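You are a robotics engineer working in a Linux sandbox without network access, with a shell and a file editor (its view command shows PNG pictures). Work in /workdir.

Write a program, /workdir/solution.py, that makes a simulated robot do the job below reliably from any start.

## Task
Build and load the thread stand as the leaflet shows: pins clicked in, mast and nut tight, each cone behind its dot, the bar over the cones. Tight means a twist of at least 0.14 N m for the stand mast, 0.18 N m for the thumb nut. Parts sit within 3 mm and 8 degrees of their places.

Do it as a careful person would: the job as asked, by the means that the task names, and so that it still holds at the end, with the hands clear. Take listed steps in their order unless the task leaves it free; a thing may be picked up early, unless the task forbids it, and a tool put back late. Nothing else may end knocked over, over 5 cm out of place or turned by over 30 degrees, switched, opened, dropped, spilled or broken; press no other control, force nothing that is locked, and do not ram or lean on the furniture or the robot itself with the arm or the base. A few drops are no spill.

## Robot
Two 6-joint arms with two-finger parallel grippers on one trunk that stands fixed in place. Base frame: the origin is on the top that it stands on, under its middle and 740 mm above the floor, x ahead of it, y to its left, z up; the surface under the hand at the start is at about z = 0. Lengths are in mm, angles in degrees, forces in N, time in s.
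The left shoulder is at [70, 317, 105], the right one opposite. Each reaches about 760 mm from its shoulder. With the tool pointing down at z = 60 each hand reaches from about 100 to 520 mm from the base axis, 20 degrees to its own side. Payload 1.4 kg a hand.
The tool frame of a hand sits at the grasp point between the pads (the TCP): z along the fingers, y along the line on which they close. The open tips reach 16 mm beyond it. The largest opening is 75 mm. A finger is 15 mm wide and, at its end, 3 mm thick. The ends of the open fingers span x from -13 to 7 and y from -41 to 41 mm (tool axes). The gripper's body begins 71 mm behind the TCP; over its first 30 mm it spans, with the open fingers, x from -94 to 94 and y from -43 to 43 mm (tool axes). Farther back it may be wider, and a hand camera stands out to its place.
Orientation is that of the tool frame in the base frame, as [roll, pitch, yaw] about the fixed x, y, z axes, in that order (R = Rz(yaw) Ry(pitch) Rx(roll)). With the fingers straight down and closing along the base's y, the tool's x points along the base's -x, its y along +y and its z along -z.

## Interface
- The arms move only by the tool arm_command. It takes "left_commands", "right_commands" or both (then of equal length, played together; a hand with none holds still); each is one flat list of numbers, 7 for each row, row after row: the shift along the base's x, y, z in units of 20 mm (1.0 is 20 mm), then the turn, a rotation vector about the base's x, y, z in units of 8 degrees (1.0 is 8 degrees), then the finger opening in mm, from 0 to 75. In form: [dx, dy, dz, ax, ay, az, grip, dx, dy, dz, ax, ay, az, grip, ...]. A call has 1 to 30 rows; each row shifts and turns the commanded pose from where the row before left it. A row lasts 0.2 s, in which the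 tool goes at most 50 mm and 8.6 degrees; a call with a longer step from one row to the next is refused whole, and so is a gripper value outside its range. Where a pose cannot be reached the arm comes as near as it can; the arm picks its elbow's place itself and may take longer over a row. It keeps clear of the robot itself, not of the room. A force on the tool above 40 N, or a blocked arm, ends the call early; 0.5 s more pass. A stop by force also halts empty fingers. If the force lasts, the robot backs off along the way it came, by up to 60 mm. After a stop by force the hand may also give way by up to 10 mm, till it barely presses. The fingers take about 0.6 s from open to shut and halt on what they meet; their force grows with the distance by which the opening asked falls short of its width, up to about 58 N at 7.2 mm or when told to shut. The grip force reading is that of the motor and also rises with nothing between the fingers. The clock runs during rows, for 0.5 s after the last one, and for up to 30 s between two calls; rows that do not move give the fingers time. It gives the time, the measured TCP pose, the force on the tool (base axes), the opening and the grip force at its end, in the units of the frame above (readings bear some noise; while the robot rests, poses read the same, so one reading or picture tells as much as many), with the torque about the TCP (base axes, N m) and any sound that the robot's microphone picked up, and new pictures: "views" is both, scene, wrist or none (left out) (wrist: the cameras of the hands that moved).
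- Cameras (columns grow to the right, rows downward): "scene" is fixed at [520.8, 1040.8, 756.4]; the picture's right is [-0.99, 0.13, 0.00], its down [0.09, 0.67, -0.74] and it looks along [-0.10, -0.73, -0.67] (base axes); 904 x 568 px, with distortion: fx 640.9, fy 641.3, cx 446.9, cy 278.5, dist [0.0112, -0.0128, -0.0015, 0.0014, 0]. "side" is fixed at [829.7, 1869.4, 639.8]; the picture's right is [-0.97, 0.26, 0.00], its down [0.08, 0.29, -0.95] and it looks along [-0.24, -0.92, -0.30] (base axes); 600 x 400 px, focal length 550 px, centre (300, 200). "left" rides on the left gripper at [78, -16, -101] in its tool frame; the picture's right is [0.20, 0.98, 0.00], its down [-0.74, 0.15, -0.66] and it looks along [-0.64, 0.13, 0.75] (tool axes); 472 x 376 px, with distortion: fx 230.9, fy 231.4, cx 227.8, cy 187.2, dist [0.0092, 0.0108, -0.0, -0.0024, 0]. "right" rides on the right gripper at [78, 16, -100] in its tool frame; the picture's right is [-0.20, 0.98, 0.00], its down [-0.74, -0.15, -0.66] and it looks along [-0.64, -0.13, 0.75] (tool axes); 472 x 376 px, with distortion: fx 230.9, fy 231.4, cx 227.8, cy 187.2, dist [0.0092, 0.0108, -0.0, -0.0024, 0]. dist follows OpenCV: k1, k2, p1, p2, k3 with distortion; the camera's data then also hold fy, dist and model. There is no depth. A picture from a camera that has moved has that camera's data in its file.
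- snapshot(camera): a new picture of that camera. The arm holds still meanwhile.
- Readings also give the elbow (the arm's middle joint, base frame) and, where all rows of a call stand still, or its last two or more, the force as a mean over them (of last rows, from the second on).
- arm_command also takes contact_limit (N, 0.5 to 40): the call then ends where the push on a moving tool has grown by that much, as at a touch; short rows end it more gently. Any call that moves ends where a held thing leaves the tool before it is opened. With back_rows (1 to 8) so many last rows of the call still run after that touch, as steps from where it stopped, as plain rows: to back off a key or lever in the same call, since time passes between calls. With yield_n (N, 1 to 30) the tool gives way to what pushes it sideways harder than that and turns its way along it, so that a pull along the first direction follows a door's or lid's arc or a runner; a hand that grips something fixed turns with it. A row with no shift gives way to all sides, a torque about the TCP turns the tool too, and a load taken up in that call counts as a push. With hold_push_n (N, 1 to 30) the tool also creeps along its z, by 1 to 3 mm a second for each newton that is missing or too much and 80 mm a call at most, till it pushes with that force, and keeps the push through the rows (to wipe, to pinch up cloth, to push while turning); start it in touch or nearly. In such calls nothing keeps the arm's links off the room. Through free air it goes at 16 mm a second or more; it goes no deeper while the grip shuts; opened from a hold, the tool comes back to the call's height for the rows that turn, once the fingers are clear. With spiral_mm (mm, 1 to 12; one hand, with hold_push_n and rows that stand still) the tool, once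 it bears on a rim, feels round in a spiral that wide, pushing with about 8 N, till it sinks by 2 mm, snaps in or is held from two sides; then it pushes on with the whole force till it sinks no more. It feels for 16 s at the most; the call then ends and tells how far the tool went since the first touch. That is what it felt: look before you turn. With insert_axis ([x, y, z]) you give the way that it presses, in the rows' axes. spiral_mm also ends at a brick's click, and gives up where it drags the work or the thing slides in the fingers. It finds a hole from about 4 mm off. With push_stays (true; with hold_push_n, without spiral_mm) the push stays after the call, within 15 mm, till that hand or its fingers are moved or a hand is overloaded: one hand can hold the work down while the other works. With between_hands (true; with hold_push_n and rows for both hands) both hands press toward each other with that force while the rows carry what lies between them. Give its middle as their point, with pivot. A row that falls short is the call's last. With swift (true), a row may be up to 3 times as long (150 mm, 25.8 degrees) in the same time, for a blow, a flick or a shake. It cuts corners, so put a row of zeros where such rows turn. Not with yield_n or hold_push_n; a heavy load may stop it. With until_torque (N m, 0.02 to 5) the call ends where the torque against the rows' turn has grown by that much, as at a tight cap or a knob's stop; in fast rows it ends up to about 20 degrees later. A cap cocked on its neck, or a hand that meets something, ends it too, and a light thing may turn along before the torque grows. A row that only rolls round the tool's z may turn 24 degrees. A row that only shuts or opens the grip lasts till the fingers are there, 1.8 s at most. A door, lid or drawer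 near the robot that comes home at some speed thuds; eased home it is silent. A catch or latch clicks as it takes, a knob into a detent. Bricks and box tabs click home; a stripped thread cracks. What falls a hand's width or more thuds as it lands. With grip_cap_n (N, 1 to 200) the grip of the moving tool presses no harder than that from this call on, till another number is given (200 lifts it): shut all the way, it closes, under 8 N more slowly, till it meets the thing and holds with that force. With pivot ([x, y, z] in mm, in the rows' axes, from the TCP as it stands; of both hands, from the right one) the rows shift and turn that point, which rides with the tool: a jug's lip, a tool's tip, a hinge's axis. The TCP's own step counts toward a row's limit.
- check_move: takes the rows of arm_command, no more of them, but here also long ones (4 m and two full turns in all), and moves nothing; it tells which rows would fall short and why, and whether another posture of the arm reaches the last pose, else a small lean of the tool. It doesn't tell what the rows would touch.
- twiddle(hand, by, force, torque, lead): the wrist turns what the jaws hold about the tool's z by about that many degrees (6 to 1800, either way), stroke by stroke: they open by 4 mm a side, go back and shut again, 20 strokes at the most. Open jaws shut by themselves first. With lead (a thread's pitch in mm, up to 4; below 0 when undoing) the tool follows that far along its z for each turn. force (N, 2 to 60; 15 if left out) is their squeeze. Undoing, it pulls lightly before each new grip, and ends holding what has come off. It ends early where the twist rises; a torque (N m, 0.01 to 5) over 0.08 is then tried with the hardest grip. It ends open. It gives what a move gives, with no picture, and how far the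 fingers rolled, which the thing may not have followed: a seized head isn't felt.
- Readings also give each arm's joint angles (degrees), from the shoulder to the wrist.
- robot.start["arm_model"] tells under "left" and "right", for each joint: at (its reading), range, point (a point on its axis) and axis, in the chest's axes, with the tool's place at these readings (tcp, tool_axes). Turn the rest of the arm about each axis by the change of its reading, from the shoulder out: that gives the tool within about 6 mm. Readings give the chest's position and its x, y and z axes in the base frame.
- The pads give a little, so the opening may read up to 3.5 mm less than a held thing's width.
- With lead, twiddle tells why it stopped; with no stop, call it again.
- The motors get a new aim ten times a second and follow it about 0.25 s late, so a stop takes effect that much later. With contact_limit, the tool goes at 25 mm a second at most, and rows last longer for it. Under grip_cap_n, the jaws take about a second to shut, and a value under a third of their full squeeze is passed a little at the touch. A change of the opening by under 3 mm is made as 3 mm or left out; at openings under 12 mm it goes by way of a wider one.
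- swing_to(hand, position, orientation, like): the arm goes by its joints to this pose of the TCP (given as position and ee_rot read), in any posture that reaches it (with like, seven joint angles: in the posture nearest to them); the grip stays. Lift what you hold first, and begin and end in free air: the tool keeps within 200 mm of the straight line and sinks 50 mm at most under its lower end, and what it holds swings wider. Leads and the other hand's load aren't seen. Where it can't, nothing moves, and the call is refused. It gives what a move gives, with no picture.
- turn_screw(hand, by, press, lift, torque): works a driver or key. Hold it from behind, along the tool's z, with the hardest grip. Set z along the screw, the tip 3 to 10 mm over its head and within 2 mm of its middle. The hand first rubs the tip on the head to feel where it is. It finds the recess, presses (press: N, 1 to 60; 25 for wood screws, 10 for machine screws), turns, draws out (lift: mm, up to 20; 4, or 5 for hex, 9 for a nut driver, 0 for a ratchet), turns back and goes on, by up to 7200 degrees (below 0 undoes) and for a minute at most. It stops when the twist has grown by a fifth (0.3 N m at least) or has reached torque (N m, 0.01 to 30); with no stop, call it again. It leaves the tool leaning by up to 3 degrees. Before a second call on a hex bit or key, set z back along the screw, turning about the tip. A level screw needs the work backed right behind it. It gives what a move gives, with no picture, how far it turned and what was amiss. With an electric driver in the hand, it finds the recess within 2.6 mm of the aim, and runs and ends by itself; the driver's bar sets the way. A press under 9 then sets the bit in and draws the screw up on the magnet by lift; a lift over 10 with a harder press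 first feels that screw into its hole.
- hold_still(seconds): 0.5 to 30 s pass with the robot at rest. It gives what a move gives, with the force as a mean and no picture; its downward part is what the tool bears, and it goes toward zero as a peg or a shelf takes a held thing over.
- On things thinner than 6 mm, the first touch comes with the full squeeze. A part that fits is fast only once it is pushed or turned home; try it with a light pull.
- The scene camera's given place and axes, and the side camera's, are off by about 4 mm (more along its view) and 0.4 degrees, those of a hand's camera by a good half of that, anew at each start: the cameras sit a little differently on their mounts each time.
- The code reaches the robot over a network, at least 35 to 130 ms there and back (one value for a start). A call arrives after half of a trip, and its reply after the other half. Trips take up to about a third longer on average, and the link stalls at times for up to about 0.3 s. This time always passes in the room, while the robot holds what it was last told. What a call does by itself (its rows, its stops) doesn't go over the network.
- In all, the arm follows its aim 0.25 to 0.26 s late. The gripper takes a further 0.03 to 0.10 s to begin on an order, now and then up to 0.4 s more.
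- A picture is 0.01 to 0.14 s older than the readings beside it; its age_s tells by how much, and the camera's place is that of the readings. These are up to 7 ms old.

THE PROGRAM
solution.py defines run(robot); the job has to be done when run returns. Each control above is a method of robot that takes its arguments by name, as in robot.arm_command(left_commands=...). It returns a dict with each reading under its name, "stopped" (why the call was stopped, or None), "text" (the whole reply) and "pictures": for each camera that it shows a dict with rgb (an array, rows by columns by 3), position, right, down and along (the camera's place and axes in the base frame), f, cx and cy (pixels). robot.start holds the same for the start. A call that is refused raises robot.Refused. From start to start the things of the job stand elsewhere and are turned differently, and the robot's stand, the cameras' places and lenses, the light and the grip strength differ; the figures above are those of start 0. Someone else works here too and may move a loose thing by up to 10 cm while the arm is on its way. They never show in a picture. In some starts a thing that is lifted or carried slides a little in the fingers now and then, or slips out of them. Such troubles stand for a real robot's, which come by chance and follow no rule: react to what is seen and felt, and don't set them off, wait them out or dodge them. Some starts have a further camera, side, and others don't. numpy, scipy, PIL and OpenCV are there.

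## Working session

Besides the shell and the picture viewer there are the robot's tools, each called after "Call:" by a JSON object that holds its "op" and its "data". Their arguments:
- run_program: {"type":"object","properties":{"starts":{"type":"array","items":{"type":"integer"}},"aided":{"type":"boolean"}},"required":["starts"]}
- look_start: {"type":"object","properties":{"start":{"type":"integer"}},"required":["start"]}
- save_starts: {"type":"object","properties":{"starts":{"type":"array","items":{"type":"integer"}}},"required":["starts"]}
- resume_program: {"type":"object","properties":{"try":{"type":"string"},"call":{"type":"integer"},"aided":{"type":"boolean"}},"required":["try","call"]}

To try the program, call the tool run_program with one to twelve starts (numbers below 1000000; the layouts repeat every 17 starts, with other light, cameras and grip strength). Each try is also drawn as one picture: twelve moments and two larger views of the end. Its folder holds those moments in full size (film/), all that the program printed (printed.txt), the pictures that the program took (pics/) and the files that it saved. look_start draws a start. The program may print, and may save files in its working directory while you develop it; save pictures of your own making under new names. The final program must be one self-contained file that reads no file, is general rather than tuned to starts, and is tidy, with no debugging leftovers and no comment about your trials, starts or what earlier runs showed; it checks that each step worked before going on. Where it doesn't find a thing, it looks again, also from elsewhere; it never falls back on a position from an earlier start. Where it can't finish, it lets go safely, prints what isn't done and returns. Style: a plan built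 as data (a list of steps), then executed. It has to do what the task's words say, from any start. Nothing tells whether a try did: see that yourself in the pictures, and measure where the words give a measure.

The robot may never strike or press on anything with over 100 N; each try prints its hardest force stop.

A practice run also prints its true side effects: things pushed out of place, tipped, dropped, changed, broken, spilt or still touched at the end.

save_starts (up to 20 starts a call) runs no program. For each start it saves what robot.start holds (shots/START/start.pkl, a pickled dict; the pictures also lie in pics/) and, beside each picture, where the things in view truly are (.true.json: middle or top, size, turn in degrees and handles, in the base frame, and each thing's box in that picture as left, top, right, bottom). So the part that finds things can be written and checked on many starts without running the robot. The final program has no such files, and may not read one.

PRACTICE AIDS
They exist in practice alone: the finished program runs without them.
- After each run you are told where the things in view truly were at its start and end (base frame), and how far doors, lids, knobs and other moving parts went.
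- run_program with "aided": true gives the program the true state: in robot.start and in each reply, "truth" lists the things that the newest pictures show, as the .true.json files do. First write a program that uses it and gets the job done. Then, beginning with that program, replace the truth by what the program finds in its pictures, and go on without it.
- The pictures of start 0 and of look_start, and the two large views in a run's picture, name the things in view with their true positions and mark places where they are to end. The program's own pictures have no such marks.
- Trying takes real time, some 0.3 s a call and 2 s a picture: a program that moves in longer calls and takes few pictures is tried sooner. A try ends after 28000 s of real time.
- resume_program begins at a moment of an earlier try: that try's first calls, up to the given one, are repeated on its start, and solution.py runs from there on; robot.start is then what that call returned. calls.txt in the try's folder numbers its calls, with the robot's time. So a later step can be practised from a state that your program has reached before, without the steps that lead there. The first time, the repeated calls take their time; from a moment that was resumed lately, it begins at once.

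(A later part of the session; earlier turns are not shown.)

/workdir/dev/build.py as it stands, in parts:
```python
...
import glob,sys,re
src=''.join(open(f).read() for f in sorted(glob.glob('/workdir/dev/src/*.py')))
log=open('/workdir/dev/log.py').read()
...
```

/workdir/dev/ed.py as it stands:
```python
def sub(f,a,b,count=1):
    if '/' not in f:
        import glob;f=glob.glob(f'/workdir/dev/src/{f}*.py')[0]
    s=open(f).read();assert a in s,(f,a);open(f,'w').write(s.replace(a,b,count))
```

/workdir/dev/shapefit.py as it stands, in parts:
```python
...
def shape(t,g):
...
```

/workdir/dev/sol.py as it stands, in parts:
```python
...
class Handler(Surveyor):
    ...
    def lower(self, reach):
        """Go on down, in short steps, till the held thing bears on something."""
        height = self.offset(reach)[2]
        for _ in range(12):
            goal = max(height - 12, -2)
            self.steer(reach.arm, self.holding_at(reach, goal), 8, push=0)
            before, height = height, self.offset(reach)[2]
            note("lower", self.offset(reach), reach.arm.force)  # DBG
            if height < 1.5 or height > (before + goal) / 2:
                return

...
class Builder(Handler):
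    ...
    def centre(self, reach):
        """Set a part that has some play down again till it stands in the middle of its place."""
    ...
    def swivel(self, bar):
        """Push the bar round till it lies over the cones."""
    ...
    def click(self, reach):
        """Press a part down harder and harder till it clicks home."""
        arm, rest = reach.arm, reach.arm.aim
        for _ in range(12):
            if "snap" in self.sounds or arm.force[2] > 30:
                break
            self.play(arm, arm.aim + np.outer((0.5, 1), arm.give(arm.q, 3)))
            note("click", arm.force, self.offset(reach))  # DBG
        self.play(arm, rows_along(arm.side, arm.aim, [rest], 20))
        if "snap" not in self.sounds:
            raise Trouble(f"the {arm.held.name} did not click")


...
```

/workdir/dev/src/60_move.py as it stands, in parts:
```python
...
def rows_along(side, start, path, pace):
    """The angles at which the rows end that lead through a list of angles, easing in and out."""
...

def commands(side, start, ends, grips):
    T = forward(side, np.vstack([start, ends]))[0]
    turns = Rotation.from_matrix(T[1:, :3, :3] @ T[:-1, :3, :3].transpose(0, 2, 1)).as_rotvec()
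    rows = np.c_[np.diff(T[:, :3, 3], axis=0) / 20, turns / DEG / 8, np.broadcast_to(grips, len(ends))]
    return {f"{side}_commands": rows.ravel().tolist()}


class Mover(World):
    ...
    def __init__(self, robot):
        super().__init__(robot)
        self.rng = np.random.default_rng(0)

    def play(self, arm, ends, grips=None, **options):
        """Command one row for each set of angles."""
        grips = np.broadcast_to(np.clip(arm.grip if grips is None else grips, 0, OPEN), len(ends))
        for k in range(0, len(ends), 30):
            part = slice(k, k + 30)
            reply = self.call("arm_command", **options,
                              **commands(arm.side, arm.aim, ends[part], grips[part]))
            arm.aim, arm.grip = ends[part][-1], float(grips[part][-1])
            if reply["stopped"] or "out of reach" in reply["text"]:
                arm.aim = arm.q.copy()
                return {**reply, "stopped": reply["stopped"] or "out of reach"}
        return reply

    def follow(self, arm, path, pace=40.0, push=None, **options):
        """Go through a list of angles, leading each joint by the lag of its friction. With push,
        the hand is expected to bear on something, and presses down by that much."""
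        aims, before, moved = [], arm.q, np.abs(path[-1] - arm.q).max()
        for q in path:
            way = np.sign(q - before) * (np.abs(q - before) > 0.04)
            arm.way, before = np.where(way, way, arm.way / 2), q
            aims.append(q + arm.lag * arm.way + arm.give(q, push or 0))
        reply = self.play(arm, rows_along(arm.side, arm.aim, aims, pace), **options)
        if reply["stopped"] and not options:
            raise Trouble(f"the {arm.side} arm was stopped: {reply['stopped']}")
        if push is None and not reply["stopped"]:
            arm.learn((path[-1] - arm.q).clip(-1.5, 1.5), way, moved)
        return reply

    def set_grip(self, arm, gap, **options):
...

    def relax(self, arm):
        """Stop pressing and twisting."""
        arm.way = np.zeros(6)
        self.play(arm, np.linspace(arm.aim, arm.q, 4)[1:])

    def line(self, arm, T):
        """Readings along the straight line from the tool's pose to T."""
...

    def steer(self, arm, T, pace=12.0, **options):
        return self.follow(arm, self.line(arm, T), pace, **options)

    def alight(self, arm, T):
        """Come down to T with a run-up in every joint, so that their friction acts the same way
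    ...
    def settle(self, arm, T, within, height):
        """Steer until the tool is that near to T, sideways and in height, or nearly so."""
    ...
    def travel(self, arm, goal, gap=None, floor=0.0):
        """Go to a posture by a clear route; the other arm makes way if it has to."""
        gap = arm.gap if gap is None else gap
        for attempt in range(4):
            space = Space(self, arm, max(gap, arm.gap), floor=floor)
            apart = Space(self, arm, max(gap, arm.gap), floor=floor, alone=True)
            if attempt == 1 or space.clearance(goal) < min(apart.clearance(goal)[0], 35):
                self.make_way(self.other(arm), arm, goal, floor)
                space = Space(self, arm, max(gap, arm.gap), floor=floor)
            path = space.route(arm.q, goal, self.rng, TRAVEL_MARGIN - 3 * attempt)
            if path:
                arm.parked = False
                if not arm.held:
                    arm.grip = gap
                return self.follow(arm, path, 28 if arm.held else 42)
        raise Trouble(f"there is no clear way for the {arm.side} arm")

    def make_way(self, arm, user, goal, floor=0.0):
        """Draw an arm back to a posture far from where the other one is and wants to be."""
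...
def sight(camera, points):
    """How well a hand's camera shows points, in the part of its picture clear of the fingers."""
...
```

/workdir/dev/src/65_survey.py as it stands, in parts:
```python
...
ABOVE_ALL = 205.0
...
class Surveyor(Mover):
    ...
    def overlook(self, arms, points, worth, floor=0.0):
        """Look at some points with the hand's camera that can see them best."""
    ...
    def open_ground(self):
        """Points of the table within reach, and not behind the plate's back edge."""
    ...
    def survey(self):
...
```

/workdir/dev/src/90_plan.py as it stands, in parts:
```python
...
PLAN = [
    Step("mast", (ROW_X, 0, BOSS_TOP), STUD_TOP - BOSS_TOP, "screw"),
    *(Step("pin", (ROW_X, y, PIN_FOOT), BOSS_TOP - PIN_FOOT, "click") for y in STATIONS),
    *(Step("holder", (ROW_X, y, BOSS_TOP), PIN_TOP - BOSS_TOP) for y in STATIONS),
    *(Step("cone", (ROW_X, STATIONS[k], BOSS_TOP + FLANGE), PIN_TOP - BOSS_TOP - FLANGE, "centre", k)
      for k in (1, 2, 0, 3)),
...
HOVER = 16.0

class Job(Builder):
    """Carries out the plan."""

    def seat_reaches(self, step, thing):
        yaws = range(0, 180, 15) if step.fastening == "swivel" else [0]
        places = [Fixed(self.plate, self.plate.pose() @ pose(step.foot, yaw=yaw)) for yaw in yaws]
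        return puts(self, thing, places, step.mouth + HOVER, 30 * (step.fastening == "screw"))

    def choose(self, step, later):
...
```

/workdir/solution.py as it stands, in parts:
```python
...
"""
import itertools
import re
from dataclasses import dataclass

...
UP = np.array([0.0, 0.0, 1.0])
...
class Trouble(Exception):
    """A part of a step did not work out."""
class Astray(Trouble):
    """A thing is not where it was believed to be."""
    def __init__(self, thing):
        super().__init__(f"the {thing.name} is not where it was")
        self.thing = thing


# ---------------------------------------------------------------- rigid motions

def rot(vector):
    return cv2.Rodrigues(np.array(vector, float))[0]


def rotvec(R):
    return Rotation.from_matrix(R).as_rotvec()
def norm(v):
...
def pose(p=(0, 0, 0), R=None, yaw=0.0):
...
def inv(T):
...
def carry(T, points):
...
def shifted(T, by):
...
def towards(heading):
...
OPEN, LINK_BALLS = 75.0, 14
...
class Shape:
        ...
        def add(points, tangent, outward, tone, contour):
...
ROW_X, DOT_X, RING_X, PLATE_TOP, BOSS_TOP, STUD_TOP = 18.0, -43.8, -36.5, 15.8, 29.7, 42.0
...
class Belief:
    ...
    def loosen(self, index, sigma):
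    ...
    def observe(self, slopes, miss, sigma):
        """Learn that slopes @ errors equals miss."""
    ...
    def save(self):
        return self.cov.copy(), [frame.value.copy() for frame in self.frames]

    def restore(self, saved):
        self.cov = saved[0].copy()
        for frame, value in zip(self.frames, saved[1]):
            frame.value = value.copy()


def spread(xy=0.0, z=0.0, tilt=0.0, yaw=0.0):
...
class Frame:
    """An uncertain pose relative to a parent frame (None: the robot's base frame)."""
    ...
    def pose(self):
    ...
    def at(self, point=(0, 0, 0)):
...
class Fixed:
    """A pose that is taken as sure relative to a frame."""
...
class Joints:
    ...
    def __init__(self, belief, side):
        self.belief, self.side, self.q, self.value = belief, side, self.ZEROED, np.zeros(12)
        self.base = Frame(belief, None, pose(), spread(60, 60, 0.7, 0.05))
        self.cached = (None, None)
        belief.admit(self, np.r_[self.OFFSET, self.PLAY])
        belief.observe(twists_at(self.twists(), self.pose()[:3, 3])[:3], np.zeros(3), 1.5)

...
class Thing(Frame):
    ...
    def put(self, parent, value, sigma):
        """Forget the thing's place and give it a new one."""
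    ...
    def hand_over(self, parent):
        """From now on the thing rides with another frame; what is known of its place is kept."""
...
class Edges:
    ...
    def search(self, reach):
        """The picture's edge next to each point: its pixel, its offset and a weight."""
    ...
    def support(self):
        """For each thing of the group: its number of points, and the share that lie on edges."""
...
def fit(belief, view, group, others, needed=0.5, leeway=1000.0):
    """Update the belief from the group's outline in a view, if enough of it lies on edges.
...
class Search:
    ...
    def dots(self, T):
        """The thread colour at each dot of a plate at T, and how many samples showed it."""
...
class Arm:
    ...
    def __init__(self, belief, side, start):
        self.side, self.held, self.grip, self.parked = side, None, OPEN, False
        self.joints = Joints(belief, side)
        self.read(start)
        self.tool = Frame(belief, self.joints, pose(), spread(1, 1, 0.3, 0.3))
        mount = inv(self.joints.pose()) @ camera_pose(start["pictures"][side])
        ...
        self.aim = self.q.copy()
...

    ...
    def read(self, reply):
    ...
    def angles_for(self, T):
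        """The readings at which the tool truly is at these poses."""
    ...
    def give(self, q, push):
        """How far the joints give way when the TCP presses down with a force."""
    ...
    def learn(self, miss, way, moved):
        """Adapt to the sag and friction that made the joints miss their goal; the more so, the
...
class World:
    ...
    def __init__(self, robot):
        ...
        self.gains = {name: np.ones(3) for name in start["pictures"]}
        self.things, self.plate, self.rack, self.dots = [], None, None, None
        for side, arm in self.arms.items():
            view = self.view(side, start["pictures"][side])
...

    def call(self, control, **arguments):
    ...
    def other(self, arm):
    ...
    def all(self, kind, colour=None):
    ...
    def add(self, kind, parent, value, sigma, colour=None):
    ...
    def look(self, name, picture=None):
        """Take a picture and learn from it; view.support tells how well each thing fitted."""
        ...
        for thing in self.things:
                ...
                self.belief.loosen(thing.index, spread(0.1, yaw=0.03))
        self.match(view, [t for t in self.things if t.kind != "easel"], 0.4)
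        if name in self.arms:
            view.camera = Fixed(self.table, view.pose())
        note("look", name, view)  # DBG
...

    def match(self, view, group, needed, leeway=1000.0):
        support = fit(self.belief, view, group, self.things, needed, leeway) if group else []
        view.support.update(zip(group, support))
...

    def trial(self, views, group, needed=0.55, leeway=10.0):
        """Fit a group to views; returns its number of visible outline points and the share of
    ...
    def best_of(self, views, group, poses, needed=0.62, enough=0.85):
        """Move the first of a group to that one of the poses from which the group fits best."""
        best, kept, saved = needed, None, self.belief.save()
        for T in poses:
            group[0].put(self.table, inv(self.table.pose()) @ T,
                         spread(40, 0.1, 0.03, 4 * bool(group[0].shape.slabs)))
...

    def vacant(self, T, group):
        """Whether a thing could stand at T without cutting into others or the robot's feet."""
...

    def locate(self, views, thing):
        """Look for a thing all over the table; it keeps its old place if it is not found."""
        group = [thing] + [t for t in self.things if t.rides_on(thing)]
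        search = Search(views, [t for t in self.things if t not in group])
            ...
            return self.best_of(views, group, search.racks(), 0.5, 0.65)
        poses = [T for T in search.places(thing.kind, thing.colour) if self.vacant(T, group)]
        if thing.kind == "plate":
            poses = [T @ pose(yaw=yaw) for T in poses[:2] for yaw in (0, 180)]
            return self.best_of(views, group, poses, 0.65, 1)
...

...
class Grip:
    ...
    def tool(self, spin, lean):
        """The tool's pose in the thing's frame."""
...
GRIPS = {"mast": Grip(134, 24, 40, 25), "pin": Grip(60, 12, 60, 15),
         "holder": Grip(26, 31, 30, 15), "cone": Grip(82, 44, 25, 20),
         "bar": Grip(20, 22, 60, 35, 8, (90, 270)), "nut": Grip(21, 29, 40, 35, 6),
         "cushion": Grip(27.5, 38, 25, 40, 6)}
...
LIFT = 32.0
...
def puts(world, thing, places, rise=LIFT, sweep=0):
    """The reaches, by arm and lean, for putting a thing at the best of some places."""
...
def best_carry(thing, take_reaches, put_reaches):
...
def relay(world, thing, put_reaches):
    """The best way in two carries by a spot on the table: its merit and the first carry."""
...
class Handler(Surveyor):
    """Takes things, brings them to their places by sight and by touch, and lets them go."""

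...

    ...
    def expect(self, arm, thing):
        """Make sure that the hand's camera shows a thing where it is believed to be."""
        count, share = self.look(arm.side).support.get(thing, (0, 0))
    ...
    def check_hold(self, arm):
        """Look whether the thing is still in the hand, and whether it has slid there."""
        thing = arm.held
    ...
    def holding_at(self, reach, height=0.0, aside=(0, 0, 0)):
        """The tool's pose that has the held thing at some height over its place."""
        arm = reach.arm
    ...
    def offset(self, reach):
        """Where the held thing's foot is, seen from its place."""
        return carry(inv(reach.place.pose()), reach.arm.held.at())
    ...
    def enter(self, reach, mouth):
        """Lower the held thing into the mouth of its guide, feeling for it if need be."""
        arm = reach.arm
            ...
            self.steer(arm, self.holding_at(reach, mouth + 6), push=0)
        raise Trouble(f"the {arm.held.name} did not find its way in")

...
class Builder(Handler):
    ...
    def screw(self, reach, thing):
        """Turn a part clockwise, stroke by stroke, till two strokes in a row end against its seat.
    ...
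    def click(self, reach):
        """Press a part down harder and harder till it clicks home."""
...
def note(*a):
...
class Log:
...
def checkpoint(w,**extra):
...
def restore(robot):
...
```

```bash
cd /workdir && python3 - <<'E'
import sys;sys.path.insert(0,'dev')
from ed import sub
# --- world
sub('50','''        self.side, self.held, self.grip, self.parked = side, None, OPEN, False
''','''        self.side, self.held, self.grip, self.parked = side, None, OPEN, False
        self.spin = 0.0  # from which side of the held thing the hand reaches
        self.refuge = None  # the pose in free air from which the hand went to its work
''')
sub('50','''        self.match(view, [t for t in self.things if t.kind != "easel"], 0.4)
        if name in self.arms:
''','''        self.match(view, [t for t in self.things if t.kind != "easel" and t is not self.lost], 0.4)
        if name in self.arms:
            if self.arms[name].held:
                self.follow_slide(view, self.arms[name])
''')
sub('50','''        self.things, self.plate, self.rack, self.dots = [], None, None, None
''','''        self.things, self.plate, self.rack, self.dots, self.lost = [], None, None, None, None
''')
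sub('50','''    def match(self, view, group, needed, leeway=1000.0):
''','''    def follow_slide(self, view, arm):
        """Take the held thing to have slid in the fingers if that suits the picture clearly better."""
        thing, saved = arm.held, self.belief.save()
        _, share = view.support[thing]
        self.belief.loosen(thing.index, spread(2, 6, 3, 3 * bool(thing.shape.slabs)))
        self.centre_in_hand(arm)
        (count, better), = fit(self.belief, view, [thing], self.things, share + 0.12)
        if count and better >= share + 0.12:
            note("SLID", thing.name, share, better, inv(saved[1][self.belief.frames.index(thing)]) @ thing.value)  # DBG
            view.support[thing] = count, better
        else:
            self.belief.restore(saved)

    def centre_in_hand(self, arm):
        """Learn that the pads hold the thing midway between them and square to them."""
        thing = arm.held
        pinch = carry(inv(thing.value), (0, 0, 0))
        points = [(0, 0, pinch[2] - 40), (0, 0, pinch[2] + 40)]
        if thing.shape.slabs:
            points += [(0, 40, pinch[2])]
        across = thing.value[1, :3]
        slopes = np.zeros((len(points), len(self.belief.cov)))
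        slopes[:, thing.index] = [np.r_[across, np.cross(p, across)] for p in points]
        self.belief.observe(slopes, -carry(thing.value, points)[:, 1], 0.4)

    def match(self, view, group, needed, leeway=1000.0):
''')
sub('50','''    def locate(self, views, thing):
        """Look for a thing all over the table; it keeps its old place if it is not found."""
''','''    def locate(self, views, thing, within=np.inf):
        """Look for a thing on the table; it keeps its old place if it is not found."""
''')
sub('50','''        poses = [T for T in search.places(thing.kind, thing.colour) if self.vacant(T, group)]
''','''        poses = [T for T in search.places(thing.kind, thing.colour)
                 if self.vacant(T, group) and norm(T[:2, 3] - thing.at()[:2]) < within]
''')
sub('50','''        best, kept, saved = needed, None, self.belief.save()
        for T in poses:
''','''        best, kept, saved = needed, None, self.belief.save()
        for T in poses:
''')
# parents in save/restore
sub('30','''        return self.cov.copy(), [frame.value.copy() for frame in self.frames]
''','''        return self.cov.copy(), [(frame.parent, frame.value.copy()) for frame in self.frames]
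''')
sub('30','''        for frame, value in zip(self.frames, saved[1]):
            frame.value = value.copy()
''','''        for frame, (parent, value) in zip(self.frames, saved[1]):
            frame.parent, frame.value = parent, value.copy()
''')
sub('30','''        self.base = Frame(belief, None, pose(), spread(60, 60, 0.7, 0.05))
''','''        self.parent = self.base = Frame(belief, None, pose(), spread(60, 60, 0.7, 0.05))
''')
sub('50','''saved[1][self.belief.frames.index(thing)])''','''saved[1][self.belief.frames.index(thing)][1])''')
# --- moving
sub('60','''        aims, before, moved = [], arm.q, np.abs(path[-1] - arm.q).max()
''','''        aims, before, moved, self.busy = [], arm.q, np.abs(path[-1] - arm.q).max(), arm
''')
sub('60','''        self.rng = np.random.default_rng(0)
''','''        self.rng, self.busy = np.random.default_rng(0), self.arms["right"]
''')
sub('60','''        if reply["stopped"] and not options:
            raise Trouble(f"the {arm.side} arm was stopped: {reply['stopped']}")
        if push is None and not reply["stopped"]:
''','''        if arm.held and "left the tool" in str(reply["stopped"]):
            raise Slipped(arm.held)
        if reply["stopped"]:
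            raise Trouble(f"the {arm.side} arm was {reply['stopped']}")
        if push is None:
''')
sub('60','''    def follow(self, arm, path, pace=40.0, push=None, **options):''','''    def follow(self, arm, path, pace=40.0, push=None):''')
sub('60','''rows_along(arm.side, arm.aim, aims, pace), **options)''','''rows_along(arm.side, arm.aim, aims, pace))''')
sub('60','''            arm.learn((path[-1] - arm.q).clip(-1.5, 1.5), way, moved)
        return reply
''','''            arm.learn((path[-1] - arm.q).clip(-1.5, 1.5), way, moved)
''')
sub('60','''    def steer(self, arm, T, pace=12.0, **options):
        return self.follow(arm, self.line(arm, T), pace, **options)
''','''    def steer(self, arm, T, pace=12.0, push=None):
        self.follow(arm, self.line(arm, T), pace, push)
''')
sub('60','''                arm.parked = False
                if not arm.held:
                    arm.grip = gap
                return self.follow(arm, path, 28 if arm.held else 42)
''','''                arm.parked, arm.refuge = False, None
                if not arm.held:
                    arm.grip = gap
                self.follow(arm, path, 28 if arm.held else 42)
                arm.refuge = arm.tool.pose()
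                return
''')
sub('60','''            if path:
                self.follow(arm, path)
''','''            if path:
                arm.refuge = None
                self.follow(arm, path)
''')
sub('00','''        self.thing = thing
''','''        self.thing = thing


class Slipped(Trouble):
    """The held thing has left the fingers."""

    def __init__(self, thing):
        super().__init__(f"the {thing.name} has slipped out of the fingers")
        self.thing = thing
''')
# --- survey
s=open('dev/src/65_survey.py').read().rstrip()+'''

    def review(self):
        """See by the scene's camera whether all stands where it stood, and follow what has moved."""
        view = self.look("scene")
        for thing in self.things:
            count, share = view.support.get(thing, (0, 0))
            if thing.parent is self.table and count >= 15 and share < 0.4:
                before = thing.at()  # DBG
                self.locate([view], thing, 130)
                note("REVIEW", thing.name, count, share, before, thing.at())  # DBG
        return view

    def seek(self, thing, guesses=()):
        """Find a thing that is not where it was, looking from elsewhere if need be. Guesses are
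        places off the table's top where it may be."""
        arms = [arm for arm in self.arms.values() if not arm.held]
        self.lost, points = thing, self.open_ground()
        worth = 0.02 + np.exp(-(norm(points[:, :2] - thing.at()[:2]) / 140) ** 2)
        views = [self.review(), self.look(self.busy.side)]
        for attempt in range(7):
            if self.recognise(views, thing, guesses) or self.locate(views, thing, 160 + 100 * attempt):
                note("FOUND", thing.name, attempt, thing.pose())  # DBG
                self.lost = None
                return
            views.append(self.overlook(arms, points, worth, ABOVE_ALL))
            worth *= 1 - 0.7 * sight(views[-1].pose(), points)
        raise Trouble(f"the {thing.name} is nowhere to be found")

    def recognise(self, views, thing, guesses):
        saved = self.belief.save()
        for guess in guesses:
            thing.put(guess.parent, guess.value.copy(), spread(1, 4, 1, 20 * bool(thing.shape.slabs)))
            count, share = self.trial(views, [thing], leeway=60)
            if count >= 25 and share > 0.7:
                return True
            self.belief.restore(saved)
        return False


'''
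open('dev/src/65_survey.py','w').write(s)
E
cat > dev/src/80_hands.py <<'E'
# ---------------------------------------------------------------- taking and putting

# Where to try next, in the table's plane, when a part has come down on the rim of its guide.
PROBES = [np.zeros(3)] * 2 + [r * towards(a) for r, step in ((1.8, 240), (1.8, 300), (3.2, 140))
                              for a in np.arange(3 if r < 2 else 6) * step + step / 2]


class Handler(Surveyor):
    """Takes things, brings them to their places by sight and by touch, and lets them go."""

    def grasp(self, thing, reach):
        arm, grip = reach.arm, GRIPS[thing.kind]

        def goal(part=0.0):
            return shifted(thing.pose() @ grip.tool(reach.spin, reach.lean), part * reach.standoff)

        if not self.other(arm).parked:
            self.make_way(self.other(arm), arm, arm.angles_for(goal(1))[0])
        self.travel(arm, arm.angles_for(goal(1))[0], grip.wide)
        self.expect(arm, thing)
        self.settle(arm, goal(1), 5, 8)
        self.steer(arm, goal(0.35))
        self.expect(arm, thing)
        self.steer(arm, goal())
        self.look(arm.side)
        self.settle(arm, goal(), 2, 2.2)
        self.close_on(arm, thing)

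    def take(self, thing, reach):
        arm = reach.arm
        self.grasp(thing, reach)
        thing.hand_over(arm.tool)
        arm.held, arm.spin = thing, reach.spin
        self.belief.loosen(thing.index, spread(1, 0.3, 1, bool(thing.shape.slabs)))
        self.centre_in_hand(arm)
        self.steer(arm, shifted(arm.tool.pose(), LIFT * UP), push=0)
        arm.doubt += 2
        self.check_hold(arm)

    def expect(self, arm, thing):
        """Make sure that the hand's camera shows a thing where it is believed to be."""
        count, share = self.look(arm.side).support.get(thing, (0, 0))
        if count >= 10 and share < 0.45:
            raise Astray(thing)

    def close_on(self, arm, thing, squeeze=None):
        grip = GRIPS[thing.kind]
        self.set_grip(arm, 0, grip_cap_n=squeeze or grip.squeeze)
        note("closed", thing.name, arm.gap, inv(thing.pose()) @ arm.tool.pose())  # DBG
        if not grip.width - 6 < arm.gap < grip.width + 5:
            raise Astray(thing)

    def check_hold(self, arm):
        """Look whether the thing is still in the hand, and whether it has slid there."""
        thing = arm.held
        if arm.gap < GRIPS[thing.kind].width - 8:
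            raise Slipped(thing)
        self.belief.loosen(thing.index, spread(z=0.5))
        view = self.look(arm.side)
        note("inhand", inv(thing.value), arm.gap, "%d/%.2f" % view.support.get(thing))  # DBG

    def holding_at(self, reach, height=0.0, aside=(0, 0, 0)):
        """The tool's pose that has the held thing at some height over its place."""
        arm = reach.arm
        T = reach.place.pose() @ pose(height * UP + aside, yaw=reach.spin - arm.spin)
        return T @ inv(arm.held.value)

    def offset(self, reach):
        """Where the held thing's foot is, seen from its place."""
        return carry(inv(reach.place.pose()), reach.arm.held.at())

    def bring(self, reach, height):
        arm = reach.arm
        self.travel(arm, arm.angles_for(self.holding_at(reach, height))[0])
        self.check_hold(arm)

    def second_opinion(self, reach):
        """Let the other hand's camera see how the held thing stands to its place."""
        arm, thing = reach.arm, reach.arm.held
        self.belief.loosen(thing.index, spread(1.5, 3, 2.5))
        self.centre_in_hand(arm)
        points = np.vstack([thing.at(), reach.place.pose()[:3, 3]])
        self.overlook([self.other(arm)], points, np.ones(2))
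        self.busy = arm
        self.check_hold(arm)

    def enter(self, reach, mouth):
        """Lower the held thing into the mouth of its guide, feeling for it if need be."""
        arm = reach.arm
        self.steer(arm, self.holding_at(reach, mouth + 7))
        for aside in PROBES:
            self.check_hold(arm)
            for _ in range(4):
                self.alight(arm, self.holding_at(reach, mouth + 4, aside))
                if norm((self.offset(reach) - aside)[:2]) < 1.2:
                    break
            before = self.offset(reach)  # DBG
            here, below = arm.angles_for(np.array([self.holding_at(reach, z, aside)
                                                   for z in (self.offset(reach)[2], mouth - 8)]))
            self.proceed(arm, arm.aim + np.outer(np.linspace(0.2, 1, 5), below - here))
            note("probe", aside, before - mouth * UP, self.offset(reach) - mouth * UP, arm.force)  # DBG
            if self.offset(reach)[2] < mouth - 3.5:
                return
            self.steer(arm, self.holding_at(reach, mouth + 6), push=0)
        raise Trouble(f"the {arm.held.name} did not find its way in")

    def lower(self, reach):
        """Go on down, in short steps, till the held thing bears on something."""
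        height = self.offset(reach)[2]
        for _ in range(12):
            goal = max(height - 12, -2)
            self.steer(reach.arm, self.holding_at(reach, goal), 8, push=0)
            before, height = height, self.offset(reach)[2]
            note("lower", self.offset(reach), reach.arm.force)  # DBG
            if height < 1.5 or height > (before + goal) / 2:
                return

    def settle_in(self, reach, height, sigma):
        """From now on the held thing counts as standing at its place."""
        arm, place = reach.arm, reach.place
        T = pose(height * UP, yaw=reach.spin - arm.spin)
        arm.held.put(place.parent, place.value @ T, sigma)
        arm.held, arm.doubt = None, arm.doubt + 2

    def let_go(self, reach, thing):
        arm = reach.arm
        self.relax(arm)
        self.set_grip(arm, GRIPS[thing.kind].loose)
        arm.refuge = shifted(arm.tool.pose(), reach.standoff)
        self.steer(arm, arm.refuge)
        return self.look(arm.side)

    def back_off(self, arm):
        """Stop pressing, open an empty hand and go back to free air."""
        self.relax(arm)
        if not arm.held and arm.grip < arm.gap - 2:
            self.set_grip(arm, arm.gap + 20)
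        with contextlib.suppress(Trouble):
            self.steer(arm, shifted(arm.tool.pose(), 40 * UP) if arm.refuge is None else arm.refuge)


E
python3 - <<'E'
import sys;sys.path.insert(0,'/workdir/dev')
from ed import sub
sub('00','import itertools\n','import contextlib\nimport itertools\n')
sub('00','import re\n','import re  # DBG\n')
s=open('/workdir/dev/src/60_move.py').read()
a=s.index('    def play(self');b=s.index('    def relax(')
s=s[:a]+'''    def play(self, arm, ends, **options):
        """Command one row for each set of angles; returns why the robot stopped short, if it did."""
        self.busy = arm
        for k in range(0, len(ends), 30):
            part = ends[k:k + 30]
            reply = self.call("arm_command", **options, **commands(arm.side, arm.aim, part, arm.grip))
            arm.aim = part[-1]
            if reply["stopped"] or "out of reach" in reply["text"]:
                arm.aim = arm.q.copy()
                return reply["stopped"] or "out of reach"
        return None

    def proceed(self, arm, ends):
        stop = self.play(arm, ends)
        if stop and arm.held and "left the tool" in stop:
            raise Slipped(arm.held)
        if stop:
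            raise Trouble(f"the {arm.side} arm fell short ({stop})")

    def follow(self, arm, path, pace=40.0, push=None):
        """Go through a list of angles, leading each joint by the lag of its friction. With push,
        the hand is expected to bear on something, and presses down by that much."""
        aims, before, moved = [], arm.q, np.abs(path[-1] - arm.q).max()
        for q in path:
            way = np.sign(q - before) * (np.abs(q - before) > 0.04)
            arm.way, before = np.where(way, way, arm.way / 2), q
            aims.append(q + arm.lag * arm.way + arm.give(q, push or 0))
        self.proceed(arm, rows_along(arm.side, arm.aim, aims, pace))
        if push is None:
            arm.learn((path[-1] - arm.q).clip(-1.5, 1.5), way, moved)

    def set_grip(self, arm, gap, **options):
        arm.grip = float(np.clip(gap, 0, OPEN))
        self.play(arm, arm.aim[None], **options)

'''+s[b:]
s=s.replace('''def commands(side, start, ends, grips):''','''def commands(side, start, ends, grip):''').replace('np.broadcast_to(grips, len(ends))]','np.full(len(ends), grip)]')
s=s.replace('''        self.play(arm, np.linspace(arm.aim, arm.q, 4)[1:])
''','''        self.play(arm, rows_along(arm.side, arm.aim, [arm.q], 20))
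''')
open('/workdir/dev/src/60_move.py','w').write(s)
sub('85','''            self.play(arm, arm.aim + np.outer((0.5, 1), arm.give(arm.q, 3)))''','''            self.proceed(arm, arm.aim + np.outer((0.5, 1), arm.give(arm.q, 3)))''')
s=open('/workdir/dev/src/90_plan.py').read()
s=s[:s.index('class Job(')]+'''ATTEMPTS = 8


class Job(Builder):
    """Carries out the plan."""

    def __init__(self, robot):
        super().__init__(robot)
        self.carry, self.source = None, None  # the carry under way, and where its thing came from
        self.placed, self.done = {}, set()  # the part at each step's place, and the finished steps

    def seat_reaches(self, step, thing):
        yaws = range(0, 180, 15) if step.fastening == "swivel" else [0]
        places = [Fixed(self.plate, self.plate.pose() @ pose(step.foot, yaw=yaw)) for yaw in yaws]
        return puts(self, thing, places, step.mouth + HOVER, 30 * (step.fastening == "screw"))

    def choose(self, step, later):
        """The carry for a step that leaves the best ones for the later steps of its kind; if none
        is good, the first carry of a relay."""
        colour = None if step.dot is None else self.dots[step.dot]
        parts = [t for t in self.all(step.kind, colour) if t.parent is not self.plate]
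        steps = [step] + [s for s in later if (s.kind, s.dot) == (step.kind, step.dot)]
        seats = [self.seat_reaches(s, parts[0]) for s in steps]
        carries = [[best_carry(part, reach, seat) for seat in seats]
                   for part, reach in ((part, takes(self, part, part)) for part in parts)]
        order = max(itertools.permutations(carries),
                    key=lambda rows: sum(np.clip(row[k].merit, -8, 9) for k, row in enumerate(rows)))
        direct = order[0][0]
        if direct.merit < 0 and direct.thing.parent is self.table:
            merit, first = relay(self, direct.thing, seats[0])
            if merit > direct.merit + 3:
                return first
        if direct.merit < -20:
            raise Trouble(f"no arm can bring the {direct.thing.name} to its place")
        return direct

    def pick_up(self, step, later):
        self.review()
        self.carry = carry = self.choose(step, later)
        self.source = Fixed(carry.thing.parent, carry.thing.pose())
        note("CARRY", carry.thing.name, carry.merit, carry.take.arm.side, carry.take.lean, carry.take.spin, carry.put.spin, carry.put.place.pose())  # DBG
        self.take(carry.thing, carry.take)

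    def set_down(self, reach, thing):
        self.bring(reach, 25)
        self.lower(reach)
        self.settle_in(reach, 0, spread(3, 0.1, 0.03, 2))
        self.let_go(reach, thing)

    def mount(self, step, reach, thing):
        self.bring(reach, step.mouth + HOVER)
        self.sounds = ""
        self.enter(reach, step.mouth)
        self.lower(reach)
        if step.fastening == "click":
            self.click(reach)
        if step.fastening == "centre":
            self.centre(reach)
        height = self.offset(reach)[2] if step.fastening == "screw" else 0
        play = 1.2 if step.fastening == "centre" else 0.4
        self.settle_in(reach, height, spread(play, 1.5, 0.5, 3 * bool(thing.shape.slabs)))
        self.placed[step] = thing
        if step.fastening == "screw":
            self.screw(reach, thing)
        view = self.let_go(reach, thing)
        note("MOUNTED", thing.name, thing.value, "%d/%.2f" % view.support.get(thing))  # DBG

    def perform(self, step, later):
        """Do a step, or what is left of it."""
        if step in self.placed and step.fastening == "screw":
            thing = self.placed[step]
            reach = max(self.seat_reaches(step, thing), key=lambda r: r.merit)
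            thing.value = pose(thing.value[:3, 3])
            self.grasp(thing, reach)
            self.screw(reach, thing)
            self.let_go(reach, thing)
        while step not in self.placed:
            if self.carry and self.carry.put.arm.held:
                self.second_opinion(self.carry.put)
            else:
                self.pick_up(step, later)
            if self.carry.put.place.parent is self.plate:
                self.mount(step, self.carry.put, self.carry.thing)
            else:
                self.set_down(self.carry.put, self.carry.thing)
        if step.fastening == "swivel":
            checkpoint(self)  # DBG
            self.swivel(self.placed[step])
        self.done.add(step)

    def recover(self, step, trouble):
        """Get the hand into free air, and find what has gone astray."""
        note("TROUBLE", trouble)  # DBG
        arm = self.busy
        if isinstance(trouble, Slipped):
            trouble.thing.hand_over(self.table)
            arm.held, self.lost = None, trouble.thing
        self.back_off(arm)
        if isinstance(trouble, Astray):
            thing = trouble.thing
            self.lost = thing if thing.parent is self.table else thing.parent
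        if self.lost:
            guesses = [place for place in (self.source, self.carry.put.place)
                       if self.lost is self.carry.thing and place.parent is not self.table]
            self.seek(self.lost, guesses)

    def achieve(self, step, later):
        trouble = None
        for _ in range(ATTEMPTS):
            try:
                if trouble:
                    self.recover(step, trouble)
                return self.perform(step, later)
            except Trouble as new:
                trouble = new
        raise trouble

    def execute(self, plan):
        try:
            if not self.plate:  # DBG
                self.survey()  # DBG
            for k, step in enumerate(plan):
                if step in self.done:  # DBG
                    continue  # DBG
                checkpoint(self)  # DBG
                self.achieve(step, plan[k + 1:])
        except Trouble as trouble:
            note("GIVING UP", trouble)  # DBG
            print(f"Giving up: {trouble}.")
        undone = [str(step) for step in plan if step not in self.done]
        print("Not done: " + "; ".join(undone) if undone else "The thread stand is built and loaded.")


def run(robot):
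    Job(robot).execute(PLAN)
'''
open('/workdir/dev/src/90_plan.py','w').write(s)
E
cat > tmp/e12.py <<'E'
import traceback
def run(robot):
    if 'STATE' in globals():
        w,x=restore(robot)
        if not hasattr(w,'done'):
            w.sounds='';w.lost=None;w.carry=None;w.busy=w.arms['left'];w.placed={};w.done=set(PLAN[:x['k']])
            for a in w.arms.values(): a.refuge=None;a.joints.parent=a.joints.base
            for t in w.all('holder'): t.value[2,3]=BOSS_TOP
    else:
        r=Log(robot);w=r.w=Job(r)
    try: w.execute(PLAN)
    except Exception as e:
        note('FAIL',traceback.format_exc());print('FAIL',repr(e))
E
python3 dev/build.py tmp/e12.py runs/016_start1/cp389.txt; python3 -m pyflakes solution.py 2>/dev/null | head; python3 -c "import ast;ast.parse(open('solution.py').read())"
```

```text
(no output)
```

Call:
{"op": "resume_program", "data": {"try": "016_start1", "call": 389}}

```text
start 1: the program ran to its end; ended at 1411 s after 466 calls; force stops 0; side effects: none; picture: runs/018_start1/film.png
truly, at the start (base frame, mm): cone holder middle [459.0, 161.0, 20.0], turned -58.0 degrees; overlock cone middle [429.0, -355.0, 54.0], turned -110.0 degrees; cone holder middle [169.0, -30.0, 20.0], turned 58.0 degrees; overlock cone middle [328.0, -342.0, 54.0], turned -10.0 degrees; cone holder middle [642.0, 208.0, 20.0], turned 44.0 degrees; overlock cone middle [526.0, -469.0, 54.0], turned -69.0 degrees; cone holder middle [149.0, 177.0, 20.0], turned -143.0 degrees; overlock cone middle [329.0, -438.0, 54.0], turned -106.0 degrees; guide bar middle [187.0, -247.0, 5.0], turned -92.0 degrees; pin cushion middle [201.0, 67.0, 17.0], turned 5.0 degrees; spool pin middle [308.0, 161.0, 51.0], turned -98.0 degrees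; spool pin middle [301.0, 113.0, 51.0], turned -98.0 degrees; spool pin middle [295.0, 66.0, 51.0], turned -98.0 degrees; spool pin middle [289.0, 18.0, 51.0], turned -98.0 degrees; stand mast middle [281.0, -37.0, 103.0], turned -98.0 degrees; thumb nut middle [282.0, -126.0, 9.0], turned -72.0 degrees
truly, at the end (base frame, mm): cone holder middle [439.0, 35.0, 50.0], turned -78.0 degrees; overlock cone middle [440.0, 36.0, 88.0], turned -60.0 degrees; cone holder middle [438.0, -236.0, 50.0], turned 8.0 degrees; overlock cone middle [436.0, -41.0, 88.0], turned 12.0 degrees; cone holder middle [438.0, -42.0, 50.0], turned -17.0 degrees; overlock cone middle [438.0, -157.0, 88.0], turned 20.0 degrees; cone holder middle [438.0, -158.0, 50.0], turned -153.0 degrees; overlock cone middle [438.0, -235.0, 88.0], turned -66.0 degrees; guide bar middle [439.0, -99.0, 200.0], turned -91.0 degrees; pin cushion middle [201.0, 67.0, 17.0], turned 5.0 degrees; spool pin middle [438.0, -235.0, 57.0], turned -140.0 degrees; spool pin middle [438.0, -158.0, 57.0], turned -125.0 degrees; stand mast middle [438.0, -100.0, 123.0], turned -120.0 degrees; thumb nut middle [438.0, -100.0, 214.0], turned -170.0 degrees; pin block middle [294.0, 61.0, 13.0], turned -98.0 degrees; stand base middle [420.0, -100.0, 21.0], turned -90.0 degrees
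Giving up: the cushion is not where it was.
Not done: the cushion at 0 mm along the row
```

```bash
cd /workdir; grep -v -e 'look ' -e settle -e inhand -e lower runs/018_start1/notes.txt | cut -c1-200 | head -150
```

```text
#389 t0 CHECKPOINT 389
#390 t0 CARRY red cone 2.76 right 30.00 340 70 P[439.69 -158.78 33.69][-0.02 0.03 0.07]
#393 t651 TROUBLE the red cone is not where it was
#397 t653 FOUND red cone 0 P[494.29 -433.71 0.05][-0.00 0.00 -0.05]
#398 t653 CARRY red cone 2.77 right 30.00 340 70 P[439.75 -158.87 33.68][-0.02 0.03 0.01]
#405 t662 closed red cone 44.60 P[-1.39 0.01 80.43][26.18 147.96 -7.21]
#413 t674 probe [0.00 0.00 0.00] [-0.18 -0.77 1.45] [-0.19 0.02 -5.87] [2.00 0.00 1.40]
#419 t679 centre [-1.78 -0.85 0.74]
#423 t683 centre [-0.71 0.46 0.74]
#427 t688 MOUNTED red cone P[17.26 -57.86 34.30][-0.04 0.02 90.00] 75/0.92
#427 t688 CHECKPOINT 427
#428 t688 CARRY yellow cone 4.40 right 35.00 350 40 P[439.67 34.22 33.61][-0.02 0.03 0.00]
#437 t700 closed yellow cone 44.60 P[-1.65 -0.13 80.89][12.81 145.11 -3.93]
#446 t713 probe [0.00 0.00 0.00] [-0.39 0.70 6.66] [-0.15 0.82 -8.75] [2.40 2.20 0.70]
#452 t719 centre [1.59 0.65 0.07]
#456 t723 centre [1.41 0.19 0.18]
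#461 t728 centre [0.61 0.53 0.30]
#465 t733 MOUNTED yellow cone P[18.39 135.19 34.23][0.09 0.11 50.00] 67/0.97
#465 t733 CHECKPOINT 465
#466 t733 CARRY blue cone 6.25 right 20.00 330 10 P[439.52 -235.98 33.74][-0.03 0.03 -0.07]
#473 t744 closed blue cone 44.30 P[0.31 -0.63 81.43][41.82 154.90 -7.57]
#477 t749 SLID blue cone 0.41 0.78 P[-0.26 -0.42 -4.41][-0.28 0.23 0.00]
#481 t753 probe [0.00 0.00 0.00] [-0.83 -0.76 5.29] [-1.47 -0.80 -8.77] [4.50 0.20 0.30]
#487 t759 centre [-0.41 -0.25 0.51]
#491 t763 MOUNTED blue cone P[18.13 -135.02 33.44][0.03 -0.09 40.00] 80/0.97
#491 t763 CHECKPOINT 491
#492 t763 CARRY bar 4.48 right 35.00 270 270 P[439.80 -100.80 194.66][0.01 0.05 120.00]
#499 t772 closed bar 21.20 P[-1.69 8.15 21.01][107.62 107.36 -34.67]
#507 t783 probe [0.00 0.00 0.00] [0.42 0.31 4.66] [0.69 -0.22 -8.00] [2.70 1.10 2.60]
#512 t788 MOUNTED bar P[18.05 -0.20 195.07][0.09 -0.08 120.08] 201/0.96
#512 t788 CHECKPOINT 512
#513 t788 skew -59.91 P[17.93 -0.30 195.23][0.07 -0.07 120.09]
#513 t788 shove 55.12 13.54 right P[312.23 -144.18 202.97][-39.47 145.44 10.58] P[403.04 -225.88 202.81][-15.52 149.30 4.16]
#522 t803 skew -4.69 P[17.90 -0.62 195.20][0.64 -0.06 175.31]
#522 t803 shove 4.69 13.61 right P[394.72 -223.97 203.10][-16.18 149.24 4.34] P[413.73 -227.98 202.94][-14.78 149.37 3.96]
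#530 t811 skew -0.02 P[17.97 -0.89 195.07][0.96 -0.13 179.98]
#530 t811 CHECKPOINT 530
#531 t811 CARRY nut 6.92 right 40.00 40 40 P[439.89 -100.69 204.66][-0.02 0.03 -0.01]
#538 t820 closed nut 27.00 P[-4.79 -3.96 19.37][-48.39 132.90 17.70]
#548 t834 probe [0.00 0.00 0.00] [0.54 0.37 5.65] [0.66 0.60 -1.35] [2.10 0.90 4.00]
#552 t839 probe [0.00 0.00 0.00] [0.70 0.35 6.90] [0.59 0.43 -1.00] [-0.10 0.50 3.90]
#556 t843 probe [-0.90 1.56 0.00] [-0.73 1.53 5.21] [-0.79 2.20 -0.52] [2.30 0.00 4.70]
#560 t848 probe [1.80 -0.00 0.00] [2.59 -0.75 3.87] [3.34 0.55 0.56] [1.30 0.10 4.60]
#564 t852 probe [-0.90 -1.56 0.00] [-0.63 -1.60 0.44] [-0.26 -1.21 -3.37] [3.10 1.40 3.20]
#568 t856 probe [-1.56 0.90 0.00] [-1.73 0.04 2.25] [-1.12 1.41 -0.70] [2.30 0.10 3.80]
#573 t862 probe [0.00 1.80 0.00] [0.35 2.72 3.48] [-0.50 1.75 -1.20] [1.70 0.60 3.30]
#578 t868 probe [1.56 0.90 0.00] [1.60 1.35 3.19] [1.83 1.69 0.57] [2.80 0.60 5.10]
#582 t872 probe [1.09 3.01 0.00] [1.10 2.93 5.95] [1.60 3.27 0.35] [2.50 0.20 5.50]
#586 t877 probe [-2.77 -1.60 0.00] [-2.94 -1.38 2.58] [-0.69 0.68 -3.63] [3.60 1.20 4.10]
#588 t883 stroke 39.91 -20.09 60.00 0.04 0.14 [18.00 -0.00 210.57]
#594 t893 closed nut 28.10 P[-0.83 -5.58 19.77][-93.57 111.59 34.36]
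#596 t901 stroke 79.91 -20.09 160.00 -0.06 0.02 [18.05 -0.03 210.95]
#601 t911 closed nut 28.80 P[-1.18 -6.38 21.78][-93.90 111.40 34.51]
#603 t919 stroke 79.91 -20.09 260.00 -0.01 0.04 [18.11 -0.02 210.54]
#608 t929 closed nut 28.80 P[-1.14 -6.73 22.46][-93.62 111.39 34.27]
#610 t938 stroke 79.91 -20.09 360.00 0.02 0.07 [18.15 -0.00 210.14]
#615 t947 closed nut 28.10 P[-1.20 -6.50 21.81][-93.55 111.87 34.38]
#617 t956 stroke 79.91 -20.09 460.00 0.00 0.06 [18.15 -0.01 209.87]
#622 t965 closed nut 27.40 P[-1.05 -4.74 21.57][-93.69 111.33 34.29]
#624 t973 stroke 79.91 -20.09 560.00 0.01 0.06 [18.15 -0.02 209.57]
#629 t983 closed nut 28.40 P[-0.67 -5.79 20.70][-93.75 111.53 34.02]
#631 t991 stroke 79.91 -20.09 660.00 0.00 0.06 [18.16 -0.01 209.28]
#636 t1000 closed nut 29.20 P[-1.52 -6.31 21.50][-93.48 111.59 34.26]
#638 t1009 stroke 79.91 -20.09 760.00 -0.04 0.01 [18.16 -0.03 209.01]
#643 t1018 closed nut 28.40 P[-1.34 -7.04 22.14][-94.07 111.45 34.02]
#645 t1027 stroke 79.91 -20.09 860.00 0.03 0.08 [18.17 -0.02 208.74]
#650 t1036 closed nut 27.40 P[-1.10 -6.07 21.39][-93.65 111.50 34.56]
#652 t1044 stroke 79.91 -20.09 960.00 0.04 0.09 [18.17 -0.02 208.51]
#657 t1054 closed nut 28.10 P[-1.26 -6.22 21.54][-93.56 111.49 34.49]
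#659 t1062 stroke 79.91 -20.09 1060.00 0.03 0.08 [18.18 -0.02 208.11]
#664 t1071 closed nut 28.80 P[-0.78 -4.62 21.20][-93.92 111.53 34.59]
#666 t1080 stroke 79.91 -20.09 1160.00 0.01 0.06 [18.17 -0.03 207.84]
#671 t1089 closed nut 29.20 P[-1.11 -5.26 21.82][-93.98 111.38 33.83]
#673 t1098 stroke 79.91 -20.09 1260.00 0.03 0.08 [18.17 -0.03 207.60]
#678 t1107 closed nut 28.10 P[-1.03 -5.58 21.79][-93.81 111.60 34.58]
#680 t1115 stroke 79.91 -20.09 1360.00 0.00 0.05 [18.17 -0.04 207.20]
#685 t1125 closed nut 27.00 P[-0.84 -5.91 20.23][-93.91 111.26 34.38]
#687 t1134 stroke 79.91 -20.09 1460.00 -0.00 0.04 [18.17 -0.05 206.99]
#692 t1143 closed nut 28.40 P[-1.33 -6.75 21.86][-93.88 111.61 33.88]
#694 t1151 stroke 79.91 -20.09 1560.00 0.02 0.06 [18.17 -0.05 206.74]
#699 t1161 closed nut 28.80 P[-1.38 -5.51 21.34][-93.53 111.36 34.69]
#701 t1169 stroke 79.91 -20.09 1660.00 0.02 0.06 [18.17 -0.02 206.38]
#706 t1179 closed nut 28.80 P[-1.26 -5.12 21.68][-93.85 111.35 34.13]
#708 t1187 stroke 79.91 -20.09 1760.00 0.03 0.07 [18.17 -0.01 206.04]
#713 t1196 closed nut 27.70 P[-1.28 -5.71 21.62][-93.89 111.38 34.45]
#715 t1204 stroke 79.91 -20.09 1860.00 0.07 0.10 [18.16 -0.03 205.71]
#720 t1213 closed nut 27.70 P[-1.11 -6.41 21.28][-93.80 111.52 34.48]
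#722 t1222 stroke 79.91 -20.09 1960.00 -0.03 0.00 [18.17 0.00 205.37]
#727 t1232 closed nut 28.40 P[-1.35 -6.50 20.77][-93.77 111.90 33.84]
#729 t1240 stroke 79.91 -20.09 2060.00 0.03 0.06 [18.17 0.01 205.19]
#734 t1249 closed nut 29.20 P[-1.30 -5.13 21.35][-93.52 111.45 34.61]
#736 t1258 stroke 79.91 -20.09 2160.00 0.03 0.06 [18.16 0.01 204.86]
#741 t1267 closed nut 28.40 P[-1.28 -5.66 21.89][-93.64 111.55 34.01]
#743 t1275 stroke 79.91 -20.09 2260.00 0.59 0.62 [18.16 0.01 204.55]
#751 t1284 closed nut 28.40 P[-6.26 -0.92 20.02][-6.40 140.10 2.34]
#752 t1287 stroke 4.91 -20.09 2285.00 0.44 0.47 [18.14 -0.07 204.83]
#754 t1289 TROUBLE the right arm cannot reach along its line
#762 t1298 closed nut 27.70 P[-5.07 -3.37 20.44][-32.39 121.44 17.08]
#763 t1303 stroke 29.92 -30.08 60.00 0.25 0.35 [18.12 -0.14 204.87]
#768 t1312 closed nut 27.00 P[-1.26 -5.17 21.03][-84.65 100.92 44.18]
#770 t1322 stroke 79.92 -30.08 170.00 0.17 0.24 [18.12 -0.14 204.82]
#775 t1331 closed nut 28.80 P[-1.02 -4.69 21.45][-84.91 100.51 44.34]
#777 t1340 stroke 79.92 -30.08 280.00 0.80 0.85 [18.12 -0.14 204.82]
#782 t1346 closed nut 27.00 P[-5.40 0.75 21.28][4.66 124.70 -3.71]
#783 t1349 stroke -5.08 -30.08 305.00 0.88 0.95 [18.12 -0.15 204.80]
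#787 t1353 CHECKPOINT 787
#788 t1353 CARRY cushion 8.73 right 45.00 70 10 P[385.45 -100.66 15.80][-0.02 0.03 -0.04]
#792 t1360 TROUBLE the cushion is not where it was
#796 t1363 FOUND cushion 0 P[201.62 65.35 0.03][-0.00 -0.00 0.00]
#797 t1363 CARRY cushion 8.72 right 45.00 70 10 P[385.38 -100.58 15.80][-0.02 0.03 -0.10]
#801 t1367 TROUBLE the cushion is not where it was
#805 t1370 FOUND cushion 0 P[201.66 66.22 0.03][0.00 0.00 0.00]
#806 t1370 CARRY cushion 8.72 right 45.00 70 10 P[385.41 -100.57 15.80][-0.02 0.03 -0.12]
#810 t1375 TROUBLE the cushion is not where it was
#814 t1377 FOUND cushion 0 P[201.83 65.54 0.03][0.00 0.00 0.00]
#815 t1377 CARRY cushion 8.71 right 45.00 70 10 P[385.41 -100.56 15.80][-0.02 0.03 -0.13]
#819 t1382 TROUBLE the cushion is not where it was
#823 t1385 FOUND cushion 0 P[201.59 65.45 0.03][0.00 -0.00 0.00]
#824 t1385 CARRY cushion 8.71 right 45.00 70 10 P[385.42 -100.54 15.80][-0.02 0.03 -0.13]
#828 t1389 TROUBLE the cushion is not where it was
#832 t1392 FOUND cushion 0 P[201.47 65.69 0.03][-0.00 0.00 0.00]
#833 t1392 CARRY cushion 8.71 right 45.00 70 10 P[385.41 -100.55 15.80][-0.02 0.03 -0.13]
#837 t1396 TROUBLE the cushion is not where it was
#841 t1399 FOUND cushion 0 P[201.74 65.35 0.02][-0.00 -0.00 0.00]
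#842 t1399 CARRY cushion 8.70 right 45.00 70 10 P[385.41 -100.56 15.80][-0.02 0.03 -0.13]
#846 t1404 TROUBLE the cushion is not where it was
#850 t1406 FOUND cushion 0 P[201.46 65.86 0.03][0.00 0.00 0.00]
#851 t1406 CARRY cushion 8.70 right 45.00 70 10 P[385.43 -100.56 15.80][-0.02 0.02 -0.13]
#855 t1411 GIVING UP the cushion is not where it was
```

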